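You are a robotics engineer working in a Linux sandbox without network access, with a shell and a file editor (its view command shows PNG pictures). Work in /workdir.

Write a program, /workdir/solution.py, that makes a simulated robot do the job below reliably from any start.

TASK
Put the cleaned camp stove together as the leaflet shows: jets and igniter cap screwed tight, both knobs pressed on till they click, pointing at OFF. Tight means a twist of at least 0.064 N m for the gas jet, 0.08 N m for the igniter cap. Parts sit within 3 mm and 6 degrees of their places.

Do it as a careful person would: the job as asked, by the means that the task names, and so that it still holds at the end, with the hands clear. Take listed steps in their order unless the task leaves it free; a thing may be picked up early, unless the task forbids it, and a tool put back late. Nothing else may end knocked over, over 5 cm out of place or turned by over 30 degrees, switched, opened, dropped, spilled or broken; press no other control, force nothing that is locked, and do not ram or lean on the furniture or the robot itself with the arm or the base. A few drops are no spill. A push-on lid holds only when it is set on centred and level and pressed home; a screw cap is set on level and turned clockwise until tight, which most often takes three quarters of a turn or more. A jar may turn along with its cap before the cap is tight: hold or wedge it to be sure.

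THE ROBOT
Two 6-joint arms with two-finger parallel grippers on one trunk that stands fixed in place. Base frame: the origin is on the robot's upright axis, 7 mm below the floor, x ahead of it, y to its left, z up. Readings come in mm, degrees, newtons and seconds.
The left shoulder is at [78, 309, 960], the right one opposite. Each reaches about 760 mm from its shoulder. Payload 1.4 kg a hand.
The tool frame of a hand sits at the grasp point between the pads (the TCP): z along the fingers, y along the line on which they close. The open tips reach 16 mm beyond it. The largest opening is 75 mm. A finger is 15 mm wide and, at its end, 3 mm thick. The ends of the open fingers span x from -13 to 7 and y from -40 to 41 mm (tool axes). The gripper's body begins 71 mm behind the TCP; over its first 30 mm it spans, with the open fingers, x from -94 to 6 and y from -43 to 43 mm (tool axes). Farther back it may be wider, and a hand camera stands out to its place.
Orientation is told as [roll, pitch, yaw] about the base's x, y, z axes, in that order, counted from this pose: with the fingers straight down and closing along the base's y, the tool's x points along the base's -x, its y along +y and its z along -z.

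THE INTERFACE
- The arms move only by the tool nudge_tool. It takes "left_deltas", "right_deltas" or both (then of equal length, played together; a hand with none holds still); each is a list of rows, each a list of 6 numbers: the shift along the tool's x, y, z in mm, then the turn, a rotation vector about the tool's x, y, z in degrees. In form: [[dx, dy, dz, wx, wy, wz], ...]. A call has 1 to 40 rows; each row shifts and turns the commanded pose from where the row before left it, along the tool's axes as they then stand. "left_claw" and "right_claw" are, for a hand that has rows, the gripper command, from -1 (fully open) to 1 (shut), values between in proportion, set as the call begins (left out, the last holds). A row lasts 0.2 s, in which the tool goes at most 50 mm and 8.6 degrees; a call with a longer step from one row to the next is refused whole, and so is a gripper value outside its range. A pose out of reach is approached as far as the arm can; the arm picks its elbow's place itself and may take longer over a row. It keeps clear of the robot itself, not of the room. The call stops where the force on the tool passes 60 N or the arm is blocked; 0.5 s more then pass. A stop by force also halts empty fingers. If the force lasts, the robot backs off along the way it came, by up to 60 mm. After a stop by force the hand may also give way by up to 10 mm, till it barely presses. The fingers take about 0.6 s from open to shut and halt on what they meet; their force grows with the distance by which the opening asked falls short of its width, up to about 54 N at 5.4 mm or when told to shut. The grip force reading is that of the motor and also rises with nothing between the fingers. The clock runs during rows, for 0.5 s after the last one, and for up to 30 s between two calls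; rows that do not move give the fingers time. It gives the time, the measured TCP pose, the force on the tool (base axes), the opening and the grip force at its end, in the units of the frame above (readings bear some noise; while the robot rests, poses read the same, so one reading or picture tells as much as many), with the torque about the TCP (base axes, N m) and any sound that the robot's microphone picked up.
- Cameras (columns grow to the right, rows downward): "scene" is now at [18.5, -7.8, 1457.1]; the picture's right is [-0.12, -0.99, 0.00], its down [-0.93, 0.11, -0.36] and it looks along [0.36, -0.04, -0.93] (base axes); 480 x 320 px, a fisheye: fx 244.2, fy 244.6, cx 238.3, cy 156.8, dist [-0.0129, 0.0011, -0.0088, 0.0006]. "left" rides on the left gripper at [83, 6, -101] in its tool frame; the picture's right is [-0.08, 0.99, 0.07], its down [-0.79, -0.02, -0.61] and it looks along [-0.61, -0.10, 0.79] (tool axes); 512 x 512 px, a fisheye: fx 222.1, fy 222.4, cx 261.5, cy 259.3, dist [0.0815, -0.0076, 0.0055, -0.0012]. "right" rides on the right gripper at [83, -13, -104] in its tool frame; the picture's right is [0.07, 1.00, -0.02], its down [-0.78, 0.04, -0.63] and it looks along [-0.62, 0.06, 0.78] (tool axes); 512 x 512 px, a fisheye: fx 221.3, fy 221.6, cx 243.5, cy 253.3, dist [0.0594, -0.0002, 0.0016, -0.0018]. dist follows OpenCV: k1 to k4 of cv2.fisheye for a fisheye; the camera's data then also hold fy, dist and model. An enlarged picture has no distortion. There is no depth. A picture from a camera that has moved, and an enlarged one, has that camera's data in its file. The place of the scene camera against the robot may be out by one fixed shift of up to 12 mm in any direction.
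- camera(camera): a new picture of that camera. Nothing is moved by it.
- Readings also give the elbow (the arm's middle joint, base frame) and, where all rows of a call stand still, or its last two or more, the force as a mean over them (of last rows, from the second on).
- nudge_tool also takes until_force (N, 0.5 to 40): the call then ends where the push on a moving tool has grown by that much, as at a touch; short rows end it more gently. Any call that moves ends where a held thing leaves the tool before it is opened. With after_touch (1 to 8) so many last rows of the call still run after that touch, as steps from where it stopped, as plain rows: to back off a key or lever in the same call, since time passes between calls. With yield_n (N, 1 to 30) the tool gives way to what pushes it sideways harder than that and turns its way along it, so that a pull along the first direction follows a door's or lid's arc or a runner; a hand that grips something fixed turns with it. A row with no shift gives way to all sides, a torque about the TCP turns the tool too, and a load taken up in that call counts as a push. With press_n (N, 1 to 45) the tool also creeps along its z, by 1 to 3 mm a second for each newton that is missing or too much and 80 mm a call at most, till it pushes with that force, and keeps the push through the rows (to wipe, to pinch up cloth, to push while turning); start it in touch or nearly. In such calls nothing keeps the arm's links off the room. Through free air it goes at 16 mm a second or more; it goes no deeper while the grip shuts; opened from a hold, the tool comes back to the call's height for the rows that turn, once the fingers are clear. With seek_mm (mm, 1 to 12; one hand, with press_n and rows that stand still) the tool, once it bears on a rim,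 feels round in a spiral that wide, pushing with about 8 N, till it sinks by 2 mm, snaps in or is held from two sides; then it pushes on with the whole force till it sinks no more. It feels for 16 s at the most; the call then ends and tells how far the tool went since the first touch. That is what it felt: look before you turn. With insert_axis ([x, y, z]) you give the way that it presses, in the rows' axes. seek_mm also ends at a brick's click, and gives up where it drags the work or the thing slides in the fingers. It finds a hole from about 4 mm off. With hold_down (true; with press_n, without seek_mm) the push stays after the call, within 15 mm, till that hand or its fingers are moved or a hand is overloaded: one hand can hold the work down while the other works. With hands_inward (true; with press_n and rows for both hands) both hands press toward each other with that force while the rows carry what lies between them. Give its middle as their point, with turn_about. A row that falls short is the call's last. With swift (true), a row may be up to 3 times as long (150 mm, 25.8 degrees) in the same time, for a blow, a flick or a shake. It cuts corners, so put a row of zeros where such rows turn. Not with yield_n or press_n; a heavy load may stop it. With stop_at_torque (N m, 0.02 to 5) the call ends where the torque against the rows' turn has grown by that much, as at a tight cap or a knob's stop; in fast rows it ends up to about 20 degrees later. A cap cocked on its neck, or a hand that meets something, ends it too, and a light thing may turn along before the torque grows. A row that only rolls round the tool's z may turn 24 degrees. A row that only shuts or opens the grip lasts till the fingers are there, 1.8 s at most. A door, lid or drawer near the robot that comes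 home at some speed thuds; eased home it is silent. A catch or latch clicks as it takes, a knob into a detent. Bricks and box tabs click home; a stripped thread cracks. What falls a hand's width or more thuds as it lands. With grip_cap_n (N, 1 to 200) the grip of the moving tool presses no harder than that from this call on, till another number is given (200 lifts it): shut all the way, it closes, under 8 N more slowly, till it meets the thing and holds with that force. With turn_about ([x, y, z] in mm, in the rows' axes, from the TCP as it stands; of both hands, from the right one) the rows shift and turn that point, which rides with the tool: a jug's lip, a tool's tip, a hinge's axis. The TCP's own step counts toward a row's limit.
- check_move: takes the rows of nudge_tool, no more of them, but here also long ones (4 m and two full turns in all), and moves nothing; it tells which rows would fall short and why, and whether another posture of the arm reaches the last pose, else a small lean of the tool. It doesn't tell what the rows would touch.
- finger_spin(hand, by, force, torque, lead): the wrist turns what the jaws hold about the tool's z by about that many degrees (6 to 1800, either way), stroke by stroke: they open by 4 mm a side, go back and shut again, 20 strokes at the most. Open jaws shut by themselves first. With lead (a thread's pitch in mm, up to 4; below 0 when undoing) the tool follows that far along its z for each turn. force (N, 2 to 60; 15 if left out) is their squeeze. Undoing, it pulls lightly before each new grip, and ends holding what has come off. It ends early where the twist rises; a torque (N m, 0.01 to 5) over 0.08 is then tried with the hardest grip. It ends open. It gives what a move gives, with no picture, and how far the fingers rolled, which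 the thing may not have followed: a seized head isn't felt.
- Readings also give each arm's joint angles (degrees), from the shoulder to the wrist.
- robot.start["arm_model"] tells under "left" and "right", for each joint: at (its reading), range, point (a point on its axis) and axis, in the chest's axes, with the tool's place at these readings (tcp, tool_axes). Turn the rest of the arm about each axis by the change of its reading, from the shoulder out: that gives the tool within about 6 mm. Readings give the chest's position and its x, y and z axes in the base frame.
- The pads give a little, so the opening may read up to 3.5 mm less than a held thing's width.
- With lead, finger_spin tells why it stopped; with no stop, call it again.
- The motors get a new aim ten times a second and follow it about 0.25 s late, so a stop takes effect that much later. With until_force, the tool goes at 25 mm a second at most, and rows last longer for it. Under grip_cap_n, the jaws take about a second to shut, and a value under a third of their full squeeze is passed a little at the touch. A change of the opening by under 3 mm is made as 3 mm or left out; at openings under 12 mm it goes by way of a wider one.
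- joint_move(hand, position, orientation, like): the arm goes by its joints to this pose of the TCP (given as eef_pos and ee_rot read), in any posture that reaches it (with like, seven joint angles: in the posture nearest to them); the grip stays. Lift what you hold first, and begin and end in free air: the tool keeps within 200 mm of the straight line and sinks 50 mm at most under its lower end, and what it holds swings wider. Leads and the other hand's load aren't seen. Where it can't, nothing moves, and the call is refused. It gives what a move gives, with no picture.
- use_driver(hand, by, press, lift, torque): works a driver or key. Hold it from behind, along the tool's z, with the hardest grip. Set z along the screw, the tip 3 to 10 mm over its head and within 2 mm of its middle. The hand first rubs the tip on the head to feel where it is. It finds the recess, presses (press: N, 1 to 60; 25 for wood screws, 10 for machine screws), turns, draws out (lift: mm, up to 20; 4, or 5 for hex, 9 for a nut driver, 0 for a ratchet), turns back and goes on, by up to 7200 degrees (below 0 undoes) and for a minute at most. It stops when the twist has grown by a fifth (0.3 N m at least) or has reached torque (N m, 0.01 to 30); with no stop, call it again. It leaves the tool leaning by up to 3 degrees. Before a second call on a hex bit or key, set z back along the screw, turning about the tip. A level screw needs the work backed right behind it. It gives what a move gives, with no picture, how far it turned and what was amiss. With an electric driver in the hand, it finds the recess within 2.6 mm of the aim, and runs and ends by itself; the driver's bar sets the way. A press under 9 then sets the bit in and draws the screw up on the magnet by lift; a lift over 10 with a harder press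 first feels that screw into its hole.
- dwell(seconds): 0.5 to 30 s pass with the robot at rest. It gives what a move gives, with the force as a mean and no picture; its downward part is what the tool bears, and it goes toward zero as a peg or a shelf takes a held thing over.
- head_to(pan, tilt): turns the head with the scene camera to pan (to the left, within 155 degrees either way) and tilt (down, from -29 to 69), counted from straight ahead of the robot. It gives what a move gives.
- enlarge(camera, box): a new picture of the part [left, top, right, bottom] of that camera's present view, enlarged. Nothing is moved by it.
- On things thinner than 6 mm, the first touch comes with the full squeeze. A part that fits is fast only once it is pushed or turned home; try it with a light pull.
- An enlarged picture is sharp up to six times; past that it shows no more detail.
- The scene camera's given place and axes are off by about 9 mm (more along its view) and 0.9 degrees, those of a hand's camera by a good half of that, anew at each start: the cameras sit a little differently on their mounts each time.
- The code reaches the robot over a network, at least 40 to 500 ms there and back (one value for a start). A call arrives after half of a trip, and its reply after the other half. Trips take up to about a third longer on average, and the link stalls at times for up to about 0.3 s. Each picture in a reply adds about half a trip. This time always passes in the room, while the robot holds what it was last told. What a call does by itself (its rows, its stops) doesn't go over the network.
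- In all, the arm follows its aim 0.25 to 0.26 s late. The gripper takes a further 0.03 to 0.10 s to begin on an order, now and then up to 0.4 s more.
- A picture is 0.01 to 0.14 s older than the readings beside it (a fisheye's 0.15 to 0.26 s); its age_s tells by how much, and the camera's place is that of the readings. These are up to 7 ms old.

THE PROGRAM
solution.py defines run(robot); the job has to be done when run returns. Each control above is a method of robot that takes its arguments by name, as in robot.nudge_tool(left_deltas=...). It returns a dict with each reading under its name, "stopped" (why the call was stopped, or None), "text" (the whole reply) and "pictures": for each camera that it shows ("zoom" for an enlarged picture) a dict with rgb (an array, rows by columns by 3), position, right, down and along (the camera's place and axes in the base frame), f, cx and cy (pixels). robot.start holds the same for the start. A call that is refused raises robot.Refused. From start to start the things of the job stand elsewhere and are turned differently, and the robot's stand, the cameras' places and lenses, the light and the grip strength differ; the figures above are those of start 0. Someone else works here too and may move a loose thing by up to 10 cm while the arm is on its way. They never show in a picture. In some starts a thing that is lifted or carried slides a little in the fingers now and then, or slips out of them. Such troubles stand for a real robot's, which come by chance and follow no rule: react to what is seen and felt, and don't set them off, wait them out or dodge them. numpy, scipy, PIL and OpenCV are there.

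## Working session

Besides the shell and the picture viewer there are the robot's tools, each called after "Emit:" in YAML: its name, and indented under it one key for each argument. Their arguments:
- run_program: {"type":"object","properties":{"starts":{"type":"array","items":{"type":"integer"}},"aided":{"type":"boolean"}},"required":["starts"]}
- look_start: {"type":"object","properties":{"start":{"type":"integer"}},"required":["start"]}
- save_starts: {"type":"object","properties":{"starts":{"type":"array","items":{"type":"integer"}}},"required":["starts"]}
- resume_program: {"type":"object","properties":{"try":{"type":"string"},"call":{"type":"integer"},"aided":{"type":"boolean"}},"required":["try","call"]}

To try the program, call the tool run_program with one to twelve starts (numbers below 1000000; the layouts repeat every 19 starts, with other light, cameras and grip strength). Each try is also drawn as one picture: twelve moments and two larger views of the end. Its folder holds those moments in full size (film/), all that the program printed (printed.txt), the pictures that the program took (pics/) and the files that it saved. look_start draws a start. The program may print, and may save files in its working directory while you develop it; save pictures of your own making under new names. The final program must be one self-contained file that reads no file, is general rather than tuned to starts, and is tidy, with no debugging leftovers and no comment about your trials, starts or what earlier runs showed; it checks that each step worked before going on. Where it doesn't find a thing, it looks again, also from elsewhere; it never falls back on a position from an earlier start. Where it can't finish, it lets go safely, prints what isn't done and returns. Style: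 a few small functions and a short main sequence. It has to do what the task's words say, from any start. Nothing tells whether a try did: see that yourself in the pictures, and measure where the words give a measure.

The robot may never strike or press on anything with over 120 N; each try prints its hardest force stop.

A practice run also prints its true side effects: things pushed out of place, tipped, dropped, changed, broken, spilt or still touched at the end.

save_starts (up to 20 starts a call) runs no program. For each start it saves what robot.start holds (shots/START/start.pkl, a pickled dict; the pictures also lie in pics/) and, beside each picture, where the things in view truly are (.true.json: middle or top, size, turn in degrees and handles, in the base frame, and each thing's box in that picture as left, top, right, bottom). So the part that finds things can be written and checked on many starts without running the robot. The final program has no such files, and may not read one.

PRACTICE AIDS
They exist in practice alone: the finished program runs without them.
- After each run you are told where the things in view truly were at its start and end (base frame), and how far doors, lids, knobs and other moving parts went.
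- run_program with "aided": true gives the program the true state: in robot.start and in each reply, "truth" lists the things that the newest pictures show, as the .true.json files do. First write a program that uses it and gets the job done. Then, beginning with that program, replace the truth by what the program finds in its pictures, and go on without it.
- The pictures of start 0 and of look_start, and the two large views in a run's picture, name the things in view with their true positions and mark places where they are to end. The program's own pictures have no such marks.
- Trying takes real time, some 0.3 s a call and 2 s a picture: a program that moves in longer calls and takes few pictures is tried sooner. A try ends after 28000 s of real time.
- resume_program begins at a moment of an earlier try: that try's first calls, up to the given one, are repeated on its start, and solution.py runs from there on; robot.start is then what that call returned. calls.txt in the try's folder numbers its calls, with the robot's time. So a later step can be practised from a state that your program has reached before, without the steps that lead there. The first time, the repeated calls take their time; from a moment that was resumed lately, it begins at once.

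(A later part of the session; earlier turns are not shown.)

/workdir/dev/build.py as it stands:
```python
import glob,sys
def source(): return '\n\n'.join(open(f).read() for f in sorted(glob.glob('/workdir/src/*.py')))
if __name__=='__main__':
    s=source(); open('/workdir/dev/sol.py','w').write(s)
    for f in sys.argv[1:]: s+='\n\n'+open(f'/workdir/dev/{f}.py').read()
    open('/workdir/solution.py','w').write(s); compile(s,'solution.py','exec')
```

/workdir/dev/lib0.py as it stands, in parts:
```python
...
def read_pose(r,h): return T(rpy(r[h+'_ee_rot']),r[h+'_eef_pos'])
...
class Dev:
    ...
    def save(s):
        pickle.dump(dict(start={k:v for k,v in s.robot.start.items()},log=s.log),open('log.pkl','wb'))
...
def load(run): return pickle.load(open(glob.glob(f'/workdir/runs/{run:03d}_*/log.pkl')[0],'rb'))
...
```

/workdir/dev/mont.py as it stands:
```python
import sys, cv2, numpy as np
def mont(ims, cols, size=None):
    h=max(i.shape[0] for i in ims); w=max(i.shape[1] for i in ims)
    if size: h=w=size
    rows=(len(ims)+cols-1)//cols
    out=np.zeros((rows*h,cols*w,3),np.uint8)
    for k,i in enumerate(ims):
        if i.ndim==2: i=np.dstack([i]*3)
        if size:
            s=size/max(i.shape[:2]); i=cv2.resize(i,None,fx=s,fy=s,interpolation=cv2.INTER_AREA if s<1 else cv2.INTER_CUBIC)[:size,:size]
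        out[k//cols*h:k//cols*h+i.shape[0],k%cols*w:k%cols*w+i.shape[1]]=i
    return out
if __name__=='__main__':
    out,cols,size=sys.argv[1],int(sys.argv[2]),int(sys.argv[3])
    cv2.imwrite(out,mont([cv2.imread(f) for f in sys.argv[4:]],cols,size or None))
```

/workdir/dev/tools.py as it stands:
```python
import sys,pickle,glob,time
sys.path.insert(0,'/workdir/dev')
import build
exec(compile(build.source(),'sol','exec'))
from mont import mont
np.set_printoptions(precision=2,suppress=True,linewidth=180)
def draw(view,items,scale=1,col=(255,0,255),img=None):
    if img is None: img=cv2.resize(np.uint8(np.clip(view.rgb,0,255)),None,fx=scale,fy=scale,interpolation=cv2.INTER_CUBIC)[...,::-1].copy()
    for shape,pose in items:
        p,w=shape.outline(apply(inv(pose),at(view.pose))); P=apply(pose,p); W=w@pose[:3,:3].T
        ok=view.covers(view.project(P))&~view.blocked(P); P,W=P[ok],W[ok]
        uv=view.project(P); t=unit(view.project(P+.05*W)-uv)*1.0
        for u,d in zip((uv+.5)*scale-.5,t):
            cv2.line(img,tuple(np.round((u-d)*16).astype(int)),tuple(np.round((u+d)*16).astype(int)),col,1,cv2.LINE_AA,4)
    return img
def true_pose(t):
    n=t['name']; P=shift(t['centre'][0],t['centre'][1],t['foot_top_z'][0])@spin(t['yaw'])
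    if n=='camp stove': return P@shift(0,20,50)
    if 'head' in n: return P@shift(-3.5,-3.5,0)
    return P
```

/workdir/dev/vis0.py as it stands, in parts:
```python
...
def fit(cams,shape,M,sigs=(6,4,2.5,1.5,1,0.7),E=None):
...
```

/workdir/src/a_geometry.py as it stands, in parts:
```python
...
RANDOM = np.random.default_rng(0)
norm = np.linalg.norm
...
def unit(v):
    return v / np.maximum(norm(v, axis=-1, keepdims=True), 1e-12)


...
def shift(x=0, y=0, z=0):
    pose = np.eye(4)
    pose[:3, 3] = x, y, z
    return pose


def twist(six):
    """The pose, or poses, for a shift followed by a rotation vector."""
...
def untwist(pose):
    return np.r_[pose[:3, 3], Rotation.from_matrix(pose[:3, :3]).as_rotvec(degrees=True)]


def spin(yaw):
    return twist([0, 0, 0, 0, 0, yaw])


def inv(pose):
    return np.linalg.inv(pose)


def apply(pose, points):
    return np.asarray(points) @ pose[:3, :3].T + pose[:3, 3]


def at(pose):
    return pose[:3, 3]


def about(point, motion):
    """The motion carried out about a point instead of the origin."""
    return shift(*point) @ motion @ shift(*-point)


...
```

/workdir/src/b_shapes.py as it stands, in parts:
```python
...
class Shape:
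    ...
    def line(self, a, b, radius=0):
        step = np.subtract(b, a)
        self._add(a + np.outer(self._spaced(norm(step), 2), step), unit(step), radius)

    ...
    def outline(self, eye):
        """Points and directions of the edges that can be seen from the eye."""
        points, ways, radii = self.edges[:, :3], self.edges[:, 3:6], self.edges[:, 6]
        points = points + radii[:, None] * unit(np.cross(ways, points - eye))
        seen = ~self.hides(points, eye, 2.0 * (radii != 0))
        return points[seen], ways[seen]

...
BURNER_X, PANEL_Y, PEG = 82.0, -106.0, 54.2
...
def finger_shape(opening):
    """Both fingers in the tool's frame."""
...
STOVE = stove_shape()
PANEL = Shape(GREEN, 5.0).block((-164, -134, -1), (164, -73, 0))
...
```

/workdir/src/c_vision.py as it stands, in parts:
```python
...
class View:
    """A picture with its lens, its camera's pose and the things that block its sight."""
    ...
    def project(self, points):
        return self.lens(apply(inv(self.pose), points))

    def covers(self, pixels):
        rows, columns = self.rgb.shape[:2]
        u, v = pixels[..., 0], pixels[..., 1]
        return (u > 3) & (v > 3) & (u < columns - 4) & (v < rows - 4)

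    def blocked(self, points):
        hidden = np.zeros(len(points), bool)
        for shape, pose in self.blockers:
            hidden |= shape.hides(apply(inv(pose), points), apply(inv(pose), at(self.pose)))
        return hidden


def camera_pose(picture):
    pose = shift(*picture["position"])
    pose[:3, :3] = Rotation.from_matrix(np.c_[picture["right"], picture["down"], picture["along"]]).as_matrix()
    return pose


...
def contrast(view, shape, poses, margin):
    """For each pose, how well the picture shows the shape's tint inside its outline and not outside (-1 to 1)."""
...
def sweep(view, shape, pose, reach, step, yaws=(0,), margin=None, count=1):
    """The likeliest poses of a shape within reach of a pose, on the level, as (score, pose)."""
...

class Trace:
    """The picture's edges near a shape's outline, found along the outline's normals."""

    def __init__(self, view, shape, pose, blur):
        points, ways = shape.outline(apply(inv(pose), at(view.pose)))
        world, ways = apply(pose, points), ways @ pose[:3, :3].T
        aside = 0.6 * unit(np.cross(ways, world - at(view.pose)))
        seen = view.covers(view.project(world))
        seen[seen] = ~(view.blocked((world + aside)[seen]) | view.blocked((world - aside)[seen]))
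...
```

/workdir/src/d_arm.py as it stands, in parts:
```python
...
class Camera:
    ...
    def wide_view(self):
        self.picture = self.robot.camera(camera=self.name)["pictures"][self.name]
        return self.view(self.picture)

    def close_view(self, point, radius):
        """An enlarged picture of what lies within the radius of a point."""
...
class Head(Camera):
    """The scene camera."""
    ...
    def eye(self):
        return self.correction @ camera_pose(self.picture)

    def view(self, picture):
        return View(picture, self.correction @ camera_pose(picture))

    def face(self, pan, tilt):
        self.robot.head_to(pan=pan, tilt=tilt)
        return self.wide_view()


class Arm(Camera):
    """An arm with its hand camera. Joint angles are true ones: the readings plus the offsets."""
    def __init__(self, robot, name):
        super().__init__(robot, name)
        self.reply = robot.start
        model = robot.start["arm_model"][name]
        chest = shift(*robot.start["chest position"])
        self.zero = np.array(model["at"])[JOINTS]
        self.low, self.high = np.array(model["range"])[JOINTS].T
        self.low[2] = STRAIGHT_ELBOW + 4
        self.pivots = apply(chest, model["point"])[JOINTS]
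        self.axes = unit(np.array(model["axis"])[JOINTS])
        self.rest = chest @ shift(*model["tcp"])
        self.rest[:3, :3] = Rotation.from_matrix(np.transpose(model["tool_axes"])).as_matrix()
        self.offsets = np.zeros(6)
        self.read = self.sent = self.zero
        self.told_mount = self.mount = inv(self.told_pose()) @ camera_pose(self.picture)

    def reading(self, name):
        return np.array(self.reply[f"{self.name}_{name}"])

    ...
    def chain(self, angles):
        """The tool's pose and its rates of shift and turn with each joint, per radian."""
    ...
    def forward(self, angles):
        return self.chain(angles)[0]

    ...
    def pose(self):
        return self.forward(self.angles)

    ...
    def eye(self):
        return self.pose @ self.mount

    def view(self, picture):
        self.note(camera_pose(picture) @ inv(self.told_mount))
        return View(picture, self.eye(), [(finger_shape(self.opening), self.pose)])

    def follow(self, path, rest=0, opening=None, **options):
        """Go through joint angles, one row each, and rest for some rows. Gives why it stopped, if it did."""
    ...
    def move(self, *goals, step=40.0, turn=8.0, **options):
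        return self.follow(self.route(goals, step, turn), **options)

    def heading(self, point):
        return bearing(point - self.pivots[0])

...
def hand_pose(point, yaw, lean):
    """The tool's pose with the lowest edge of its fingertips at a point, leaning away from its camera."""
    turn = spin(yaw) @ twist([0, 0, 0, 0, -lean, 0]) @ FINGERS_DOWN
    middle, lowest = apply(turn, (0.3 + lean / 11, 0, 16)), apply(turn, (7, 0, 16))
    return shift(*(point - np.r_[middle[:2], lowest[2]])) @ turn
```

View /tmp/m.png

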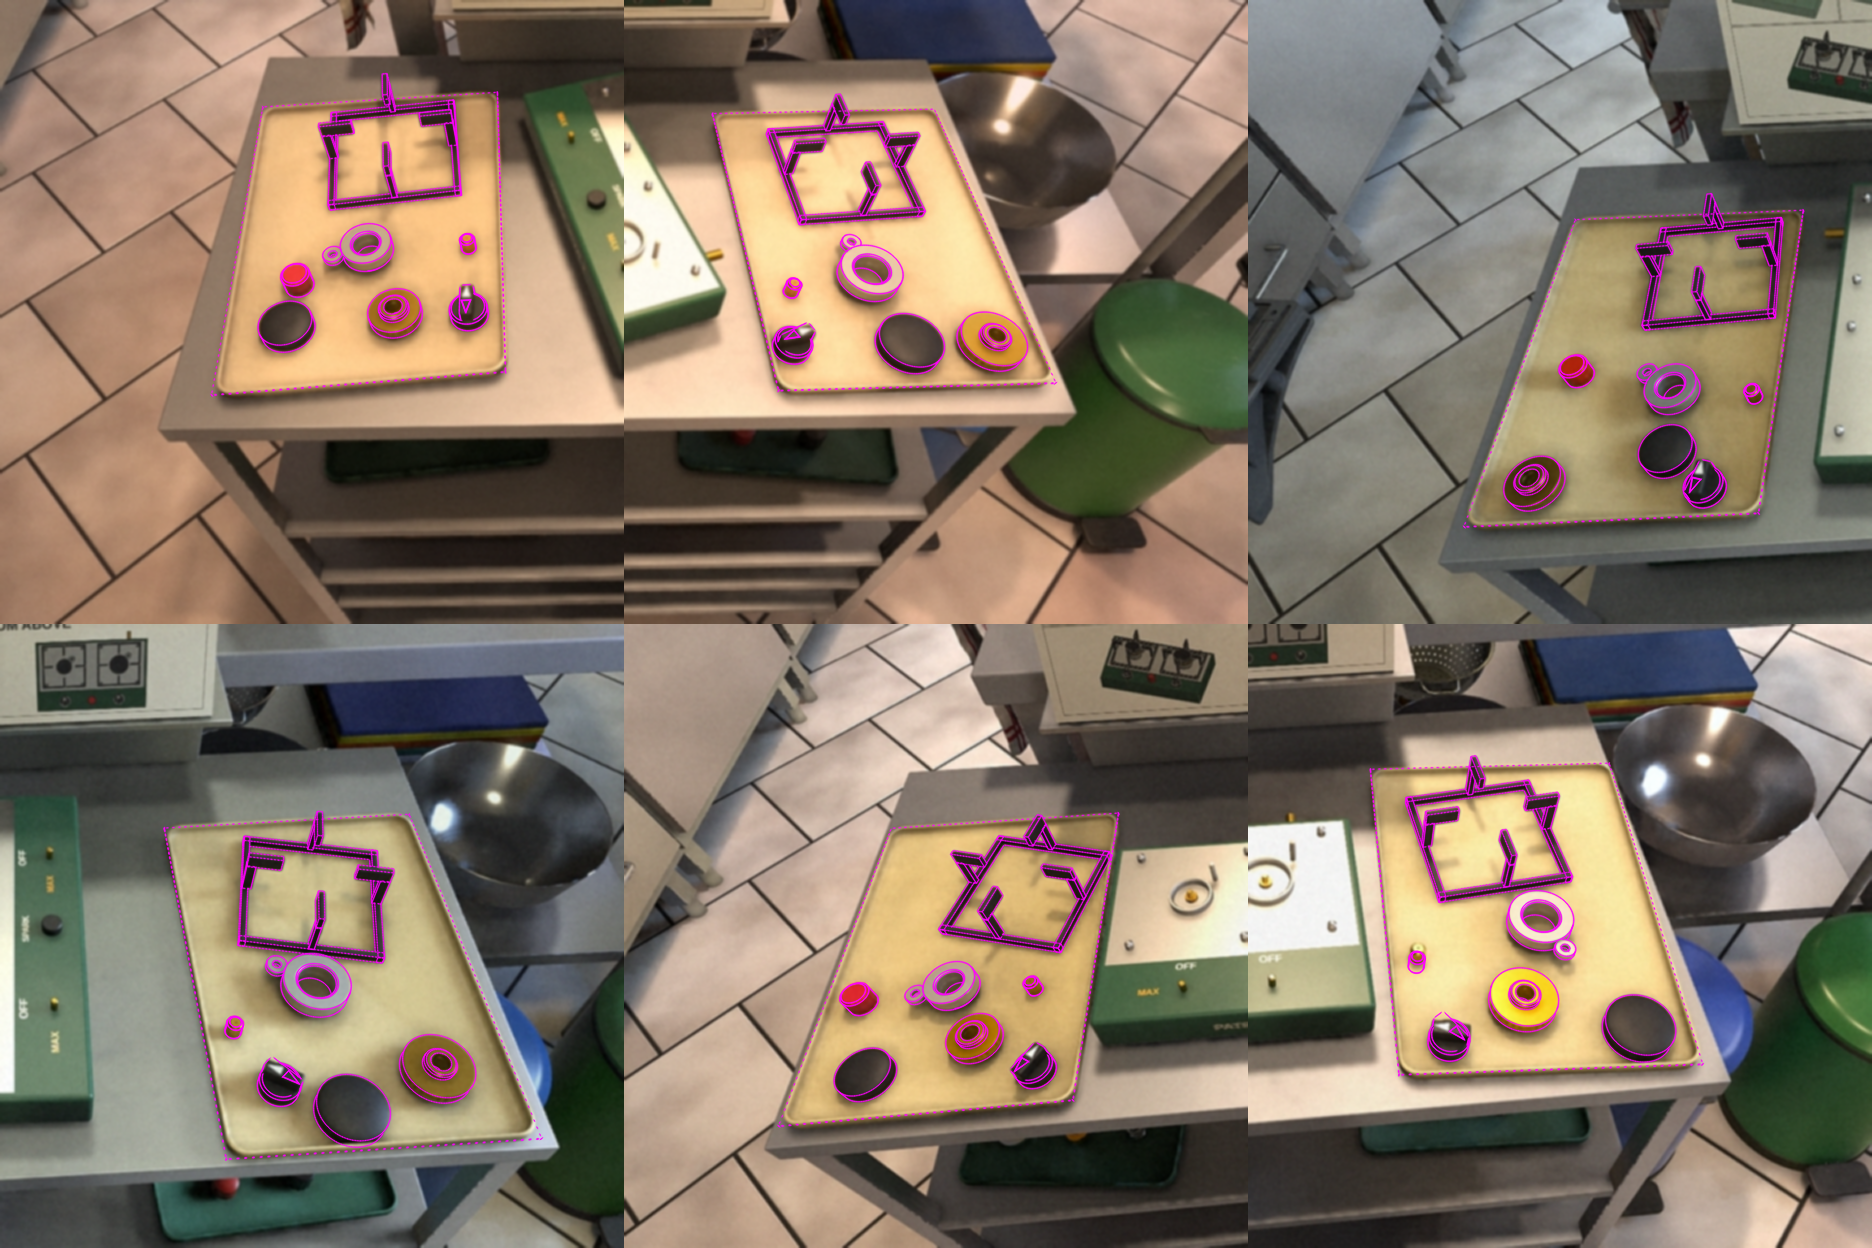

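```bash
cd /workdir/dev && cat > /tmp/conv.py <<'E'
import sys; sys.path.insert(0,'/workdir/dev')
from vis0 import *
V=pickle.load(open('/tmp/views4.pkl','rb'))
print(len(V),V[0].keys())
out=[dict(run=v['run'],h=v['h'],pics=[c.d for c in v['cams']],M=v['M'],sc=v['sc'],S=v['S'],r=v['r'],tool=read_pose(v['r'],v['h'])) for v in V]
pickle.dump(out,open('/workdir/dev/stoveviews.pkl','wb'))
print({k:v for k,v in out[0]['pics'][0].items() if k!='rgb'})
E
python3 /tmp/conv.py; cat > t_hunt.py <<'E'
from tools import *
V=[v for v in pickle.load(open('stoveviews.pkl','rb')) if v['sc']>.54]
rng=np.random.default_rng(1)
def hunt(view, shapes, pose, spread, pivot, margins):
    poses = pose[None]
    for level, margin in enumerate(margins):
        steps = RANDOM.normal(size=(4000 if level == 0 else 1200, 6)) * spread * 0.5 ** (level + (level > 0))
        steps[len(steps) // 2] = 0
        poses = about(pivot, twist(steps)) @ poses[RANDOM.integers(len(poses), size=len(steps))]
        poses = poses[np.argsort(-sum(contrast(view, shape, poses, margin) for shape in shapes))[:20]]
    return poses[0]
ims=[];t=time.time();n=0
for v in V:
    p=v['pics'][0]; view=View(p,camera_pose(p),[(finger_shape(v['r'][v['h']+'_opening']),v['tool'])])
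    T=view.pose@v['M']; G=shift(*rng.normal(size=3)*10)@v['S']
    H=hunt(view,[STOVE,PANEL],G,np.array([14,14,14,3,3,3]),at(view.pose),(14,9,5,3))
    F,sc=fit([view],STOVE,G,(14,14,14,3,3,3),(5,3,2,1,.5,.3),at(view.pose),H)
    e=untwist(inv(T)@F); n+=1
    if norm(e)>1.5 or n%15==0:
        print(v['run'],v['h'],untwist(inv(T)@G),untwist(inv(T)@H),e,round(sc,2)); ims.append(draw(view,[(STOVE,F)]))
print(n,(time.time()-t)/n)
cv2.imwrite('/tmp/m.png',mont(ims[:12],4))
E
python3 t_hunt.py
```

```text
2 dict_keys(['bw', 'bz', 'bx', 'plx', 'plf', 'plb', 'plt', 'bf', 'bb', 'rho', 'wS', 'wL', 'wh', 'wt', 'wc', 'seatr', 'seath', 'studr', 'studh', 'studc', 'eSx', 'eSy', 'eLx', 'eLy', 'er', 'eh', 'ec', 'peg', 'pegr', 'pegh', 'pegs', 'pegt', 'shx', 'shy', 'shr', 'shh', 'shc', 'bossr', 'bossh', 'bossc'])Traceback (most recent call last):
  File "/tmp/conv.py", line 5, in <module>
    out=[dict(run=v['run'],h=v['h'],pics=[c.d for c in v['cams']],M=v['M'],sc=v['sc'],S=v['S'],r=v['r'],tool=read_pose(v['r'],v['h'])) for v in V]
                  ~^^^^^^^
KeyError: 'run'
Traceback (most recent call last):
  File "/workdir/dev/t_hunt.py", line 2, in <module>
    V=[v for v in pickle.load(open('stoveviews.pkl','rb')) if v['sc']>.54]
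                              ~~~~^^^^^^^^^^^^^^^^^^^^^^^
FileNotFoundError: [Errno 2] No such file or directory: 'stoveviews.pkl'
```

View /tmp/m.png

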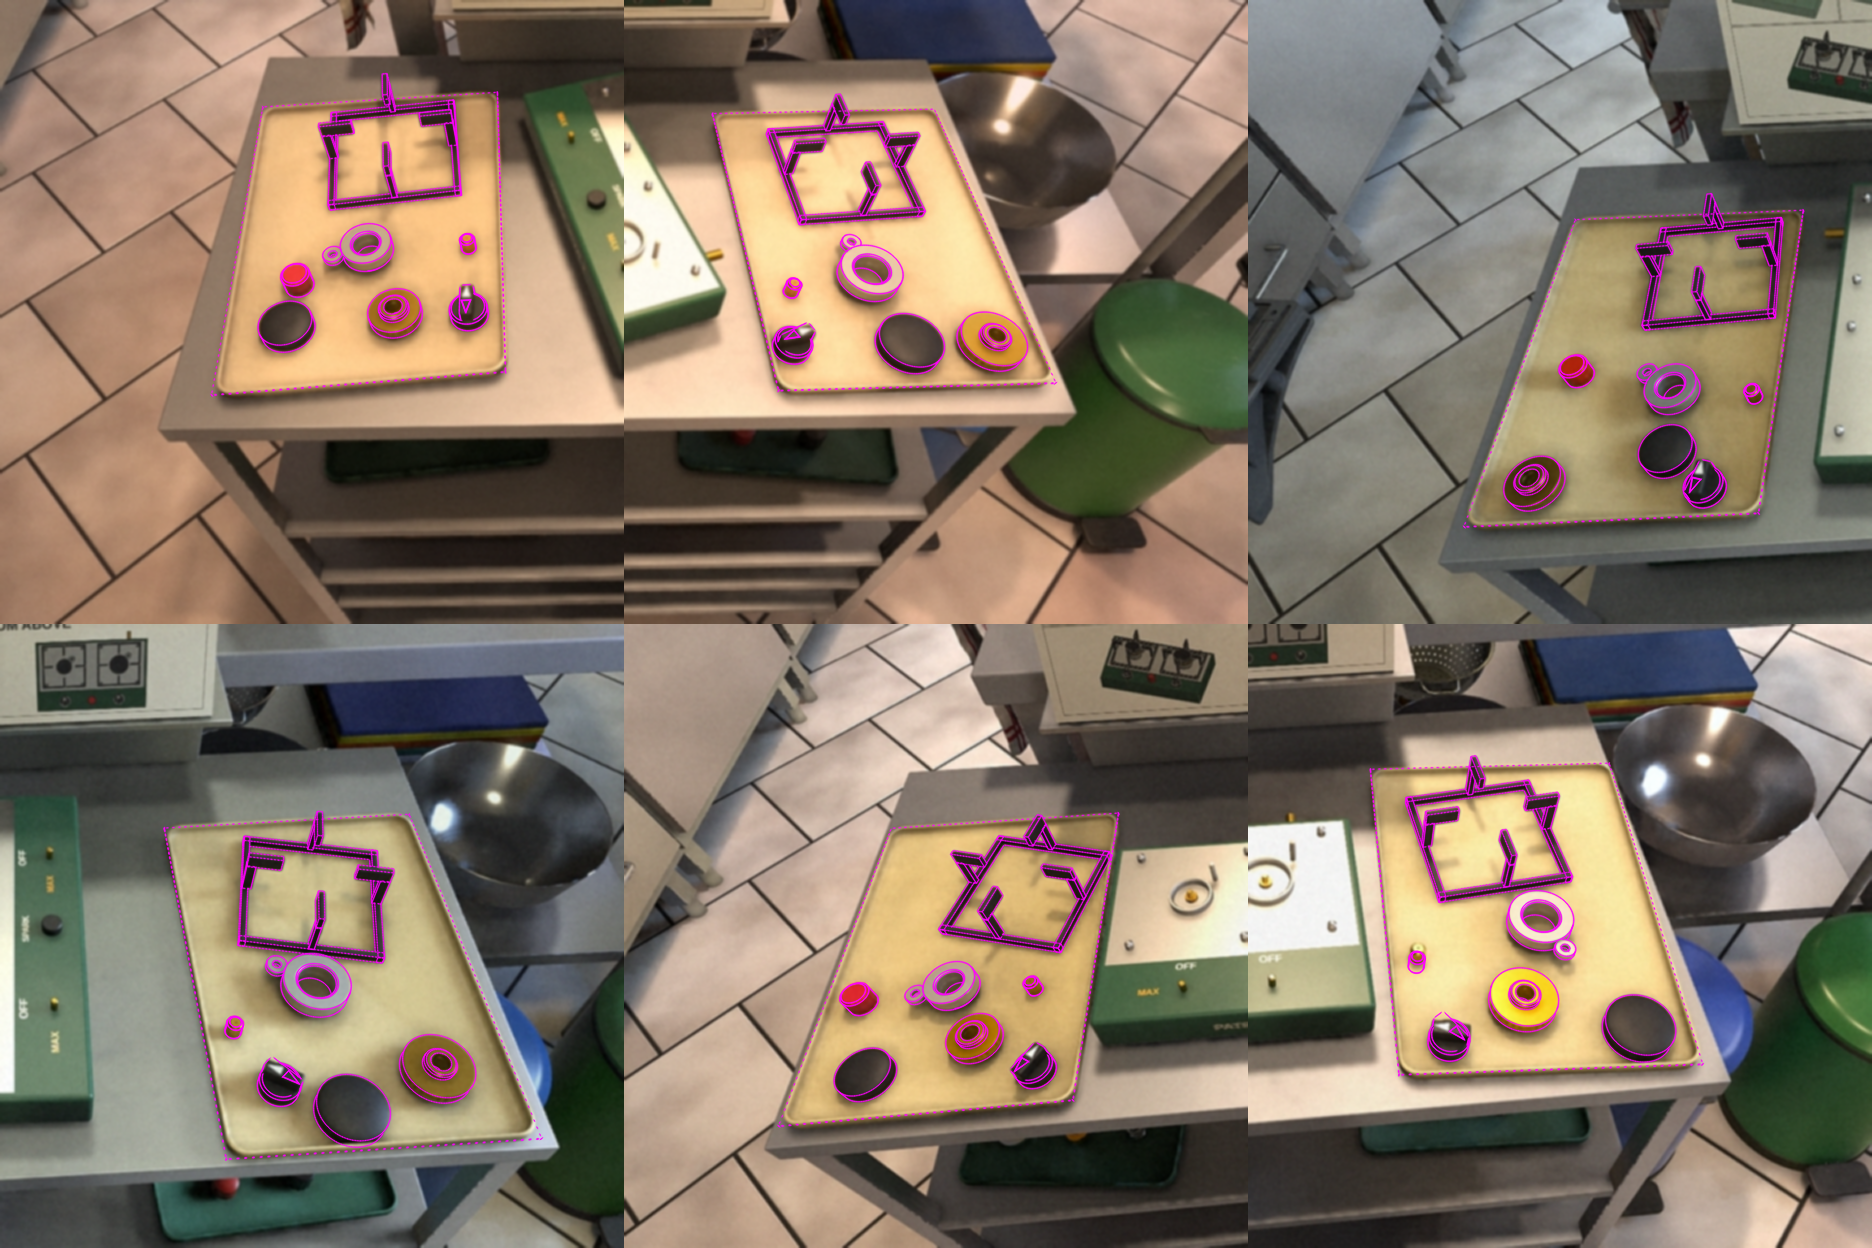

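```bash
cd /workdir/dev && sed -i "s/V=pickle.load(open('\/tmp\/views4.pkl','rb'))/V=pickle.load(open('\/tmp\/views4.pkl','rb'))[1]/" /tmp/conv.py && python3 /tmp/conv.py && python3 t_hunt.py
```

```text
89 dict_keys(['run', 'i', 'h', 'M', 'sc', 'cams', 'S', 'r', 'cmd'])
{'position': array([471.3, -90.8, 942.5]), 'right': array([-0.93,  0.37, -0.06]), 'down': array([0.12, 0.44, 0.89]), 'along': array([ 0.35,  0.82, -0.45]), 'f': 216.0, 'cx': 256.6, 'cy': 267.3, 'fy': 216.2, 'dist': array([ 0.04, -0.  ,  0.  , -0.  ]), 'model': 'fisheye', 'age_s': 0.22}
6 right [10.48 -0.11 -8.35 -0.69 -0.36  2.43] [-5.27  0.64  1.88  2.37 -0.19 -0.12] [ 0.04  0.01 -0.    0.02 -0.02 -0.  ] 0.67
6 left [  5.1   -9.25 -15.74  -2.33   3.25   1.31] [24.34 13.5  -9.   -0.43  0.67  0.37] [ 18.06  11.36 -19.38   3.89  -1.61  -1.32] 0.34
6 left [-21.61  -9.2  -28.36  -2.38   3.82   1.01] [-12.31  -7.75 -44.79   0.95   3.71  -0.3 ] [-21.15  -8.48 -48.69  -0.51   0.89   0.01] 0.17
7 left [-5.07 -5.33  3.03  1.84  1.05 -3.89] [-6.15 -3.35  4.33  2.96 -0.72 -0.75] [-0.12 -0.7  -0.07  0.13  0.09 -0.08] 0.71
8 right [-2.71 -1.1  -0.6  -0.36  0.08  1.88] [2.13 1.42 1.77 2.82 0.9  0.95] [-0.09  0.06 -0.06  0.03  0.    0.01] 0.61
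8 left [-20.63  -0.19 -19.45  -4.43   4.04   0.75] [  0.3   -2.24 -20.26  -8.8    1.43  -0.63] [ 0.01 -0.62 -3.54 -5.98  1.35  0.02] 0.48
8 left [-13.41  -8.51  -6.17  -1.33   3.81   0.91] [-0.4   1.75  3.29  0.75  0.22  0.41] [ 0.06  0.05 -0.13  0.04  0.03  0.02] 0.66
8 left [ -9.33  -5.04 -35.05  -1.32   3.84   0.95] [-18.83  -5.51 -26.35  -6.01   1.4   -1.17] [-24.05  -0.98 -11.66  -4.21  -5.37   3.3 ] 0.21
8 left [ 18.44  11.87 -21.55  -1.4    3.73   1.16] [ 36.29  -7.65 -27.7   -5.76   1.26  -1.38] [ 27.96  -1.52 -19.91  -8.34  -3.58   1.52] 0.21
8 left [  3.02  24.31 -16.27  -1.34   3.69   1.27] [ 32.73  -5.69 -28.17  -6.85   0.14  -0.59] [ 19.51  -1.33 -14.4   -5.49  -2.16   0.75] 0.25
8 left [  1.47  22.22 -23.58  -1.34   3.78   1.23] [ 32.35  -5.86 -28.08  -7.51   0.56  -0.88] [ 22.09  -1.13 -16.39  -6.61  -3.11   1.17] 0.23
8 right [ 1.5   1.05 -6.81 -0.52  0.34  1.32] [ 3.41 -0.35  4.22  3.62  0.91 -0.23] [-0.07  0.16 -0.27  0.13  0.08  0.04] 0.64
76 0.3040470324064556
```

View /tmp/m.png

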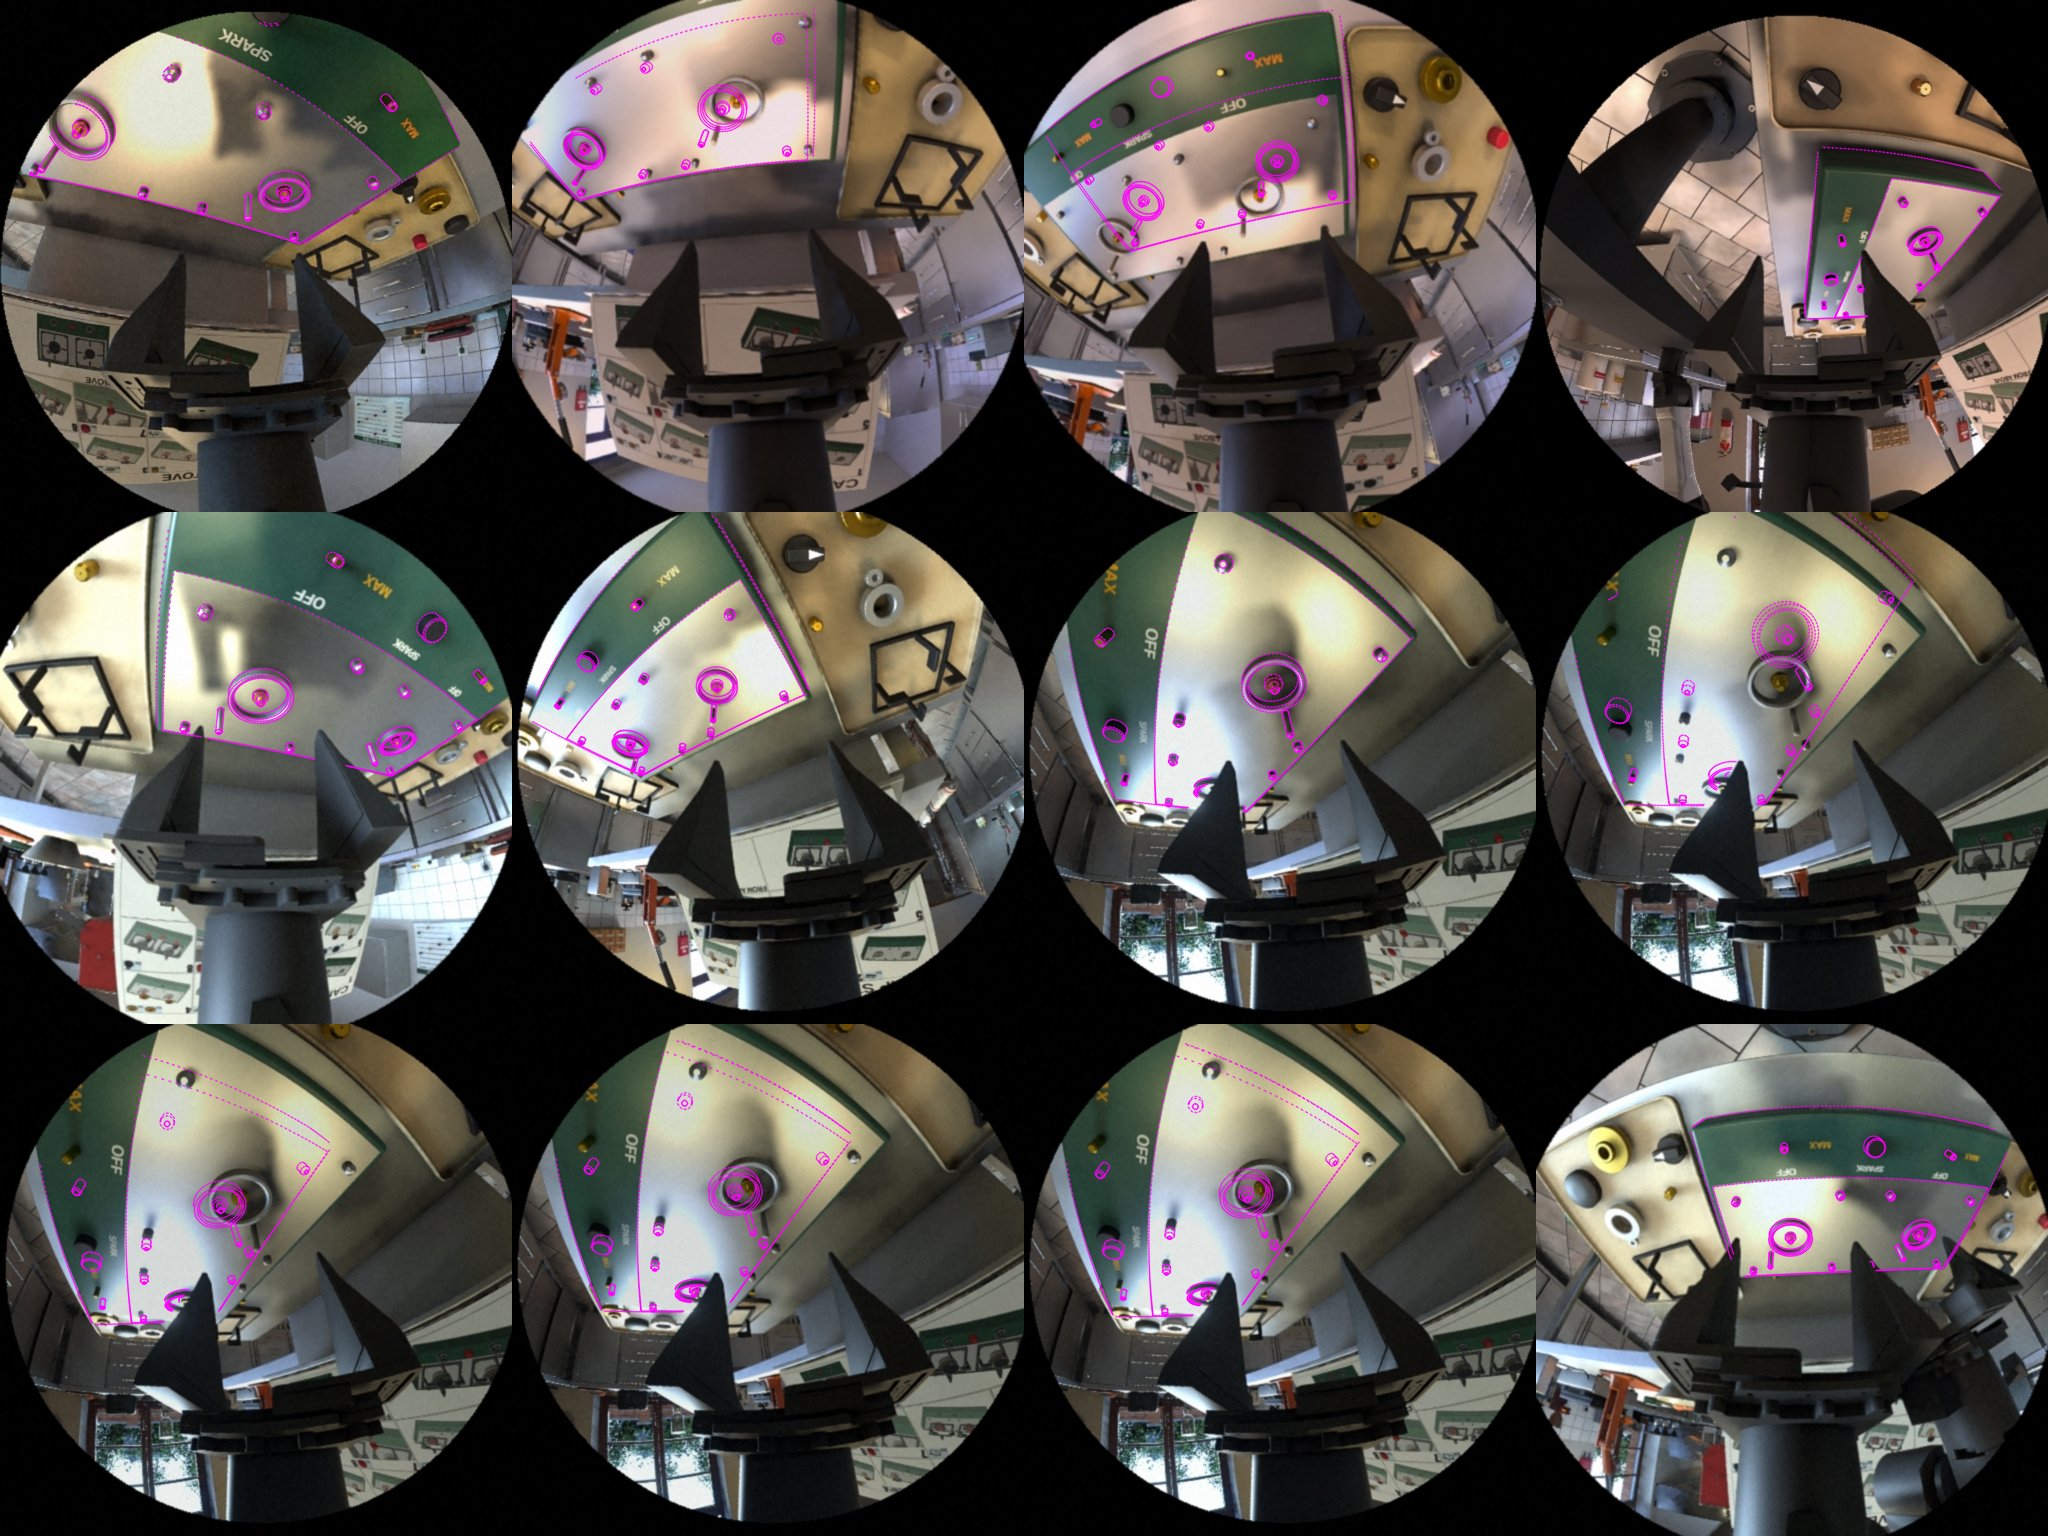

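```bash
cd /workdir/dev && cat > t_hunt.py <<'E'
from tools import *
V=[v for v in pickle.load(open('stoveviews.pkl','rb')) if v['sc']>.54]
rng=np.random.default_rng(1)
sp=np.array([14,14,14,3,3,3])
for blurs in ((12,8,5,3,2,1,.5),(20,12,8,5,3,2,1,.5)):
  t=time.time();res=[]
  for v in V[::2]:
    p=v['pics'][0]; view=View(p,camera_pose(p),[(finger_shape(v['r'][v['h']+'_opening']),v['tool'])])
    T=view.pose@v['M']; G=shift(*rng.normal(size=3)*10)@v['S']; ok=0; bad=0; good=1
    for k in range(12):
        H=about(at(view.pose),twist(rng.normal(size=6)*sp*.8*(k>0)))@G
        F,sc=fit([view],STOVE,G,sp,blurs,at(view.pose),H)
        if norm(untwist(inv(T)@F))<1.5: ok+=1; good=min(good,sc)
        else: bad=max(bad,sc)
    res.append((ok,round(float(good),2),round(float(bad),2)))
  print(res,(time.time()-t)/12/len(res))
E
OMP_NUM_THREADS=1 python3 t_hunt.py
```

```text
[(11, 0.68, 0.23), (11, 0.67, 0.34), (11, 0.69, 0.18), (12, 0.69, 0.0), (7, 0.69, 0.34), (7, 0.68, 0.48), (10, 0.67, 0.21), (9, 0.67, 0.42), (9, 0.63, 0.27), (7, 0.66, 0.3), (10, 0.64, 0.27), (10, 0.65, 0.44), (7, 0.65, 0.61), (9, 0.65, 0.29), (3, 0.68, 0.33), (6, 0.67, 0.38), (11, 0.64, 0.2), (9, 0.64, 0.21), (11, 0.64, 0.25), (9, 0.65, 0.25), (6, 0.63, 0.23), (11, 0.62, 0.23), (6, 0.61, 0.31), (7, 0.62, 0.3), (5, 0.61, 0.24), (8, 0.61, 0.29), (12, 0.61, 0.0), (8, 0.64, 0.34), (7, 0.65, 0.21), (9, 0.65, 0.34), (6, 0.65, 0.35), (9, 0.66, 0.54), (6, 0.56, 0.5), (11, 0.66, 0.29), (9, 0.66, 0.24), (8, 0.62, 0.46), (8, 0.6, 0.49), (11, 0.64, 0.32)] 0.11363010396037185
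[(11, 0.68, 0.21), (9, 0.67, 0.35), (9, 0.69, 0.25), (8, 0.7, 0.26), (12, 0.69, 0.0), (8, 0.68, 0.28), (9, 0.67, 0.27), (8, 0.67, 0.42), (10, 0.63, 0.24), (5, 0.66, 0.3), (9, 0.64, 0.26), (11, 0.65, 0.26), (11, 0.65, 0.25), (9, 0.65, 0.33), (0, 1.0, 0.48), (5, 0.67, 0.36), (12, 0.64, 0.0), (11, 0.64, 0.2), (12, 0.64, 0.0), (5, 0.65, 0.32), (9, 0.63, 0.2), (4, 0.62, 0.32), (10, 0.61, 0.32), (9, 0.62, 0.33), (10, 0.61, 0.32), (4, 0.61, 0.46), (7, 0.61, 0.32), (7, 0.66, 0.23), (11, 0.65, 0.29), (2, 0.63, 0.38), (11, 0.63, 0.56), (6, 0.65, 0.57), (1, 0.66, 0.48), (10, 0.66, 0.35), (11, 0.59, 0.39), (10, 0.62, 0.24), (12, 0.6, 0.0), (12, 0.64, 0.0)] 0.137213667233785
```

```bash
cd /workdir && python3 - <<'E'
import re
s=open('src/c_vision.py').read()
a=s.index('def hunt('); b=s.index('class Trace')
s=s[:a]+s[b:]
s+='''

def hunt(views, shape, pose, spread, blurs, pivot=None, tries=12):
    """The best of several fits that begin at random places within the spread."""
    pivot = at(pose) if pivot is None else pivot
    starts = [None] + [about(pivot, twist(0.8 * RANDOM.normal(size=6) * spread)) @ pose for _ in range(tries - 1)]
    return max((fit(views, shape, pose, spread, blurs, pivot, start) for start in starts), key=lambda item: item[1])
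'''
open('src/c_vision.py','w').write(s)
E
cat > src/e_survey.py <<'E'
# ------------------------------------------- finding the stove, calibrating

BENCH = np.array([560.0, 0.0, 800.0])
LOOKS = [  # bearing beside the stove, distance from the arm's base, height, yaw towards the stove, lean
    (0, 400, 130, 0, -10), (20, 420, 100, -50, 0), (8, 510, 70, -35, 25), (0, 540, 50, 0, 22),
    (-8, 510, 70, 35, 25), (-20, 420, 100, 50, 0), (0, 320, 60, 0, 10),
]


def find_stove(head):
    """The stove's pose by the scene camera, from its green control panel."""
    view = head.close_view(BENCH, 420)
    middle = shift(0, -PANEL_Y)
    _, panel = sweep(view, PANEL, shift(*BENCH) @ middle, 330, 12, range(0, 180, 6))[0]
    _, panel = sweep(view, PANEL, panel, 16, 3, range(-6, 7))[0]
    view = head.close_view(apply(panel, (0, PANEL_Y, 0)), 250)
    fits = [hunt([view], STOVE, pose, (15, 15, 15, 1, 1, 2), (12, 8, 5, 3, 2, 1), tries=4)
            for pose in (panel, panel @ inv(middle) @ spin(180) @ middle)]
    stove, score = max(fits, key=lambda item: item[1])
    upright = about(at(view.pose), twist([0, 0, 0, *np.degrees(np.cross(stove[:3, 2], (0, 0, 1)))]))
    head.correction = upright @ head.correction
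    return upright @ stove, score


def adjust(arms, sightings, stove):
    """Set the joint offsets and camera tilts that best explain the sightings. Gives the stove's true pose."""
    mounts = [arm.mount for arm in arms]

    def misfit(x):
        for arm, mount, own in zip(arms, mounts, x[4:].reshape(-1, 9)):
            arm.offsets, arm.mount = own[:6], twist([0, 0, 0, *own[6:]]) @ mount
        pose = stove @ shift(*x[:3]) @ spin(x[3])
        gaps = [untwist(inv(arm.forward(read + arm.offsets) @ arm.mount) @ pose @ inv(seen))
                for arm, read, seen in sightings]
        return np.r_[np.ravel(gaps / np.repeat((0.8, 0.15), 3)), x / np.r_[12, 12, 12, 0.5, ([3] * 6 + [0.4] * 3) * 2]]

    best = least_squares(misfit, np.zeros(22), loss="soft_l1", f_scale=2).x
    misfit(best)
    return stove @ shift(*best[:3]) @ spin(best[3])


def calibrate(arms, stove):
    """Learn each camera's place from its fingers, and each arm's joint offsets from views of the stove."""
    sightings, first_guess = [], stove
    for arm in arms:
        finger_views = []
        for aside, span, height, yaw, lean in LOOKS:
            heading = arm.heading(apply(stove, (0, -30, 0))) + aside
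            point = apply(shift(*arm.pivots[0, :2]) @ spin(heading), (span, 0, at(stove)[2] + height))
            arm.move(hand_pose(point, heading + yaw, lean), opening=60, rest=2)
            view = arm.wide_view()
            seen, score = hunt([view], STOVE, stove, (14, 14, 14, 3, 3, 3), (12, 8, 5, 3, 2, 1, 0.5), at(view.pose))
            if score > 0.55:
                sightings.append((arm, arm.read, inv(view.pose) @ seen))
                stove = adjust(arms, sightings, first_guess)
            if lean <= 10:
                view = arm.close_view(at(arm.pose), 55)
                view.pose, view.blockers = arm.told_mount, []
                finger_views.append(view)
        fingers, _ = hunt(finger_views, finger_shape(arm.opening), np.eye(4), (4, 4, 4, 0.3, 0.3, 0.3),
                          (3, 2, 1, 0.5, 0.2), at(arm.told_mount), tries=4)
        arm.mount = inv(fingers) @ arm.told_mount
        stove = adjust(arms, sightings, first_guess)
        arm.park()
    return stove
E
python3 - <<'E'
s=open('/workdir/src/e_survey.py').read()
s=s.replace('''    mounts = [arm.mount for arm in arms]

    def misfit(x):
        for arm, mount, own in zip(arms, mounts, x[4:].reshape(-1, 9)):
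            arm.offsets, arm.mount = own[:6], twist([0, 0, 0, *own[6:]]) @ mount
''','''    def misfit(x):
        for arm, own in zip(arms, x[4:].reshape(-1, 9)):
            arm.offsets, arm.mount = own[:6], twist([0, 0, 0, *own[6:]]) @ arm.seen_mount
''').replace("arm.mount = inv(fingers)","arm.seen_mount = inv(fingers)")
open('/workdir/src/e_survey.py','w').write(s)
s=open('/workdir/src/d_arm.py').read()
s=s.replace("self.told_mount = self.mount =","self.told_mount = self.seen_mount = self.mount =")
s=s.replace('''    def heading(self''','''    def park(self):
        self.move(hand_pose(self.pivots[0] * (0, 1.6, 0) + (270, 0, 960), 0, 0))

    def heading(self''')
open('/workdir/src/d_arm.py','w').write(s)
E
cat > dev/x_dev.py <<'E'
# ---- development harness
import pickle,sys,os,time,json
np.set_printoptions(precision=2,suppress=True,linewidth=200)
LOGF=open('log.txt','w'); os.makedirs('dbg',exist_ok=True)
def log(*a): print(f'[{DEV.n} t{DEV.t:.0f}]',*a,file=LOGF,flush=True)
class DEV: n=0; t=0; k=0; truth={}; robot=None; depth=0; keep=True
class Spy:
    def __init__(s,robot): s.r=robot; s.start=robot.start; s.Refused=robot.Refused; DEV.robot=s
    def __getattr__(s,name):
        f=getattr(s.r,name)
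        def g(**kw):
            try: r=f(**kw)
            except s.Refused as e: log('REFUSED',name,str(e)[:300]); raise
            DEV.n+=1; DEV.t=r.get('time_s',DEV.t)
            if r.get('truth'): DEV.truth=r['truth']
            if name not in('camera','enlarge'):
                extra=[l for l in r['text'].split('\n') if l and not l.startswith(('time_s','left_','right_','chest','head pan'))]
                if extra: log('  TEXT',name,' / '.join(extra)[:400])
            return r
        return g
def true_pose(t):
    n=t['name']; P=shift(t['centre'][0],t['centre'][1],t['foot_top_z'][0])@spin(t['yaw'])
    if n=='camp stove': return P@shift(0,20,50)
    if 'head' in n: return P@shift(-3.5,-3.5,0)
    return P
def truth(name,near=None):
    c=[t for t in DEV.truth if name in t['name']]
    return true_pose(min(c,key=lambda t:0 if near is None else norm(at(true_pose(t))-near))) if c else None
def draw(view,items,col=(255,0,255)):
    img=np.uint8(np.clip(view.rgb,0,255))[...,::-1].copy()
    for shape,pose in items:
        p,w=shape.outline(apply(inv(pose),at(view.pose))); P=apply(pose,p); W=w@pose[:3,:3].T
        ok=view.covers(view.project(P))&~view.blocked(P); P,W=P[ok],W[ok]
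        uv=view.project(P); t=unit(view.project(P+.05*W)-uv)*1.0
        for u,d in zip(uv,t): cv2.line(img,tuple(np.round((u-d)*16).astype(int)),tuple(np.round((u+d)*16).astype(int)),col,1,cv2.LINE_AA,4)
    return img
def spied(f):
    def g(views,shape,pose,*a,**k):
        DEV.depth+=1
        try: P,sc=f(views,shape,pose,*a,**k)
        finally: DEV.depth-=1
        if not DEV.depth:
            DEV.k+=1; who=sys._getframe(1).f_code.co_name
            log(f'  fit#{DEV.k}',who,f'{sc:.2f}',untwist(about(-at(pose),P@inv(pose))))
            for i,v in enumerate(views):
                im=draw(v,[(shape,P)]); cv2.putText(im,f'{DEV.k} c{DEV.n} {who} {sc:.2f}',(4,16),0,.55,(0,255,255),2); cv2.imwrite(f'dbg/{DEV.k:04d}_{i}.jpg',im)
        return P,sc
    return g
fit=spied(fit); hunt=spied(hunt)
def plain(o): return {k:v for k,v in vars(o).items() if isinstance(v,(np.ndarray,float,int,bool,dict)) or v is None}
def dump(objs,**extra): pickle.dump(([plain(o) for o in objs],extra),open(f'state_{DEV.n}.pkl','wb')); log('STATE',DEV.n)
def restore(objs,path):
    d,extra=pickle.load(open(path,'rb')); DEV.n=int(path.split('_')[-1][:-4])
    for o,x in zip(objs,d): vars(o).update(x)
    return extra
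E
cat > dev/x_id.py <<'E'
def run(robot):
    robot=Spy(robot)
    arms=[Arm(robot,n) for n in('left','right')]
    for a in arms: a.park()
    head=Head(robot); head.face(0,52)
    S0,sc=find_stove(head); T=truth('camp stove'); log('scene',sc,untwist(inv(T)@S0))
    S=calibrate(arms,S0); log('calibrated',untwist(inv(T)@S))
    for a in arms: log(a.name,a.offsets,untwist(inv(a.told_mount)@a.mount))
    a=arms[1]; h=a.heading(at(S)); p=apply(shift(*a.pivots[0,:2])@spin(h),(550,0,at(S)[2]+90))
    a.move(hand_pose(p,h,25),rest=2); D=[]
    def rec(): D.append(np.r_[a.sent,a.read,a.chain(a.read)[1].T@np.r_[a.reading('force')/1000,a.reading('moment')]])
    for d in [.2]*14+[-.2]*14+[1,1,1,.1,.1,-2,-2,-.1,-.1,-.05,-.05,4,.1,.1]:
        a.follow([a.aim+d]); rec()
    a.follow([],rest=3); rec()
    np.save('id.npy',D)
    dump(arms+[head],S=S)
E
python3 dev/build.py x_dev x_id
```

```text
(no output)
```

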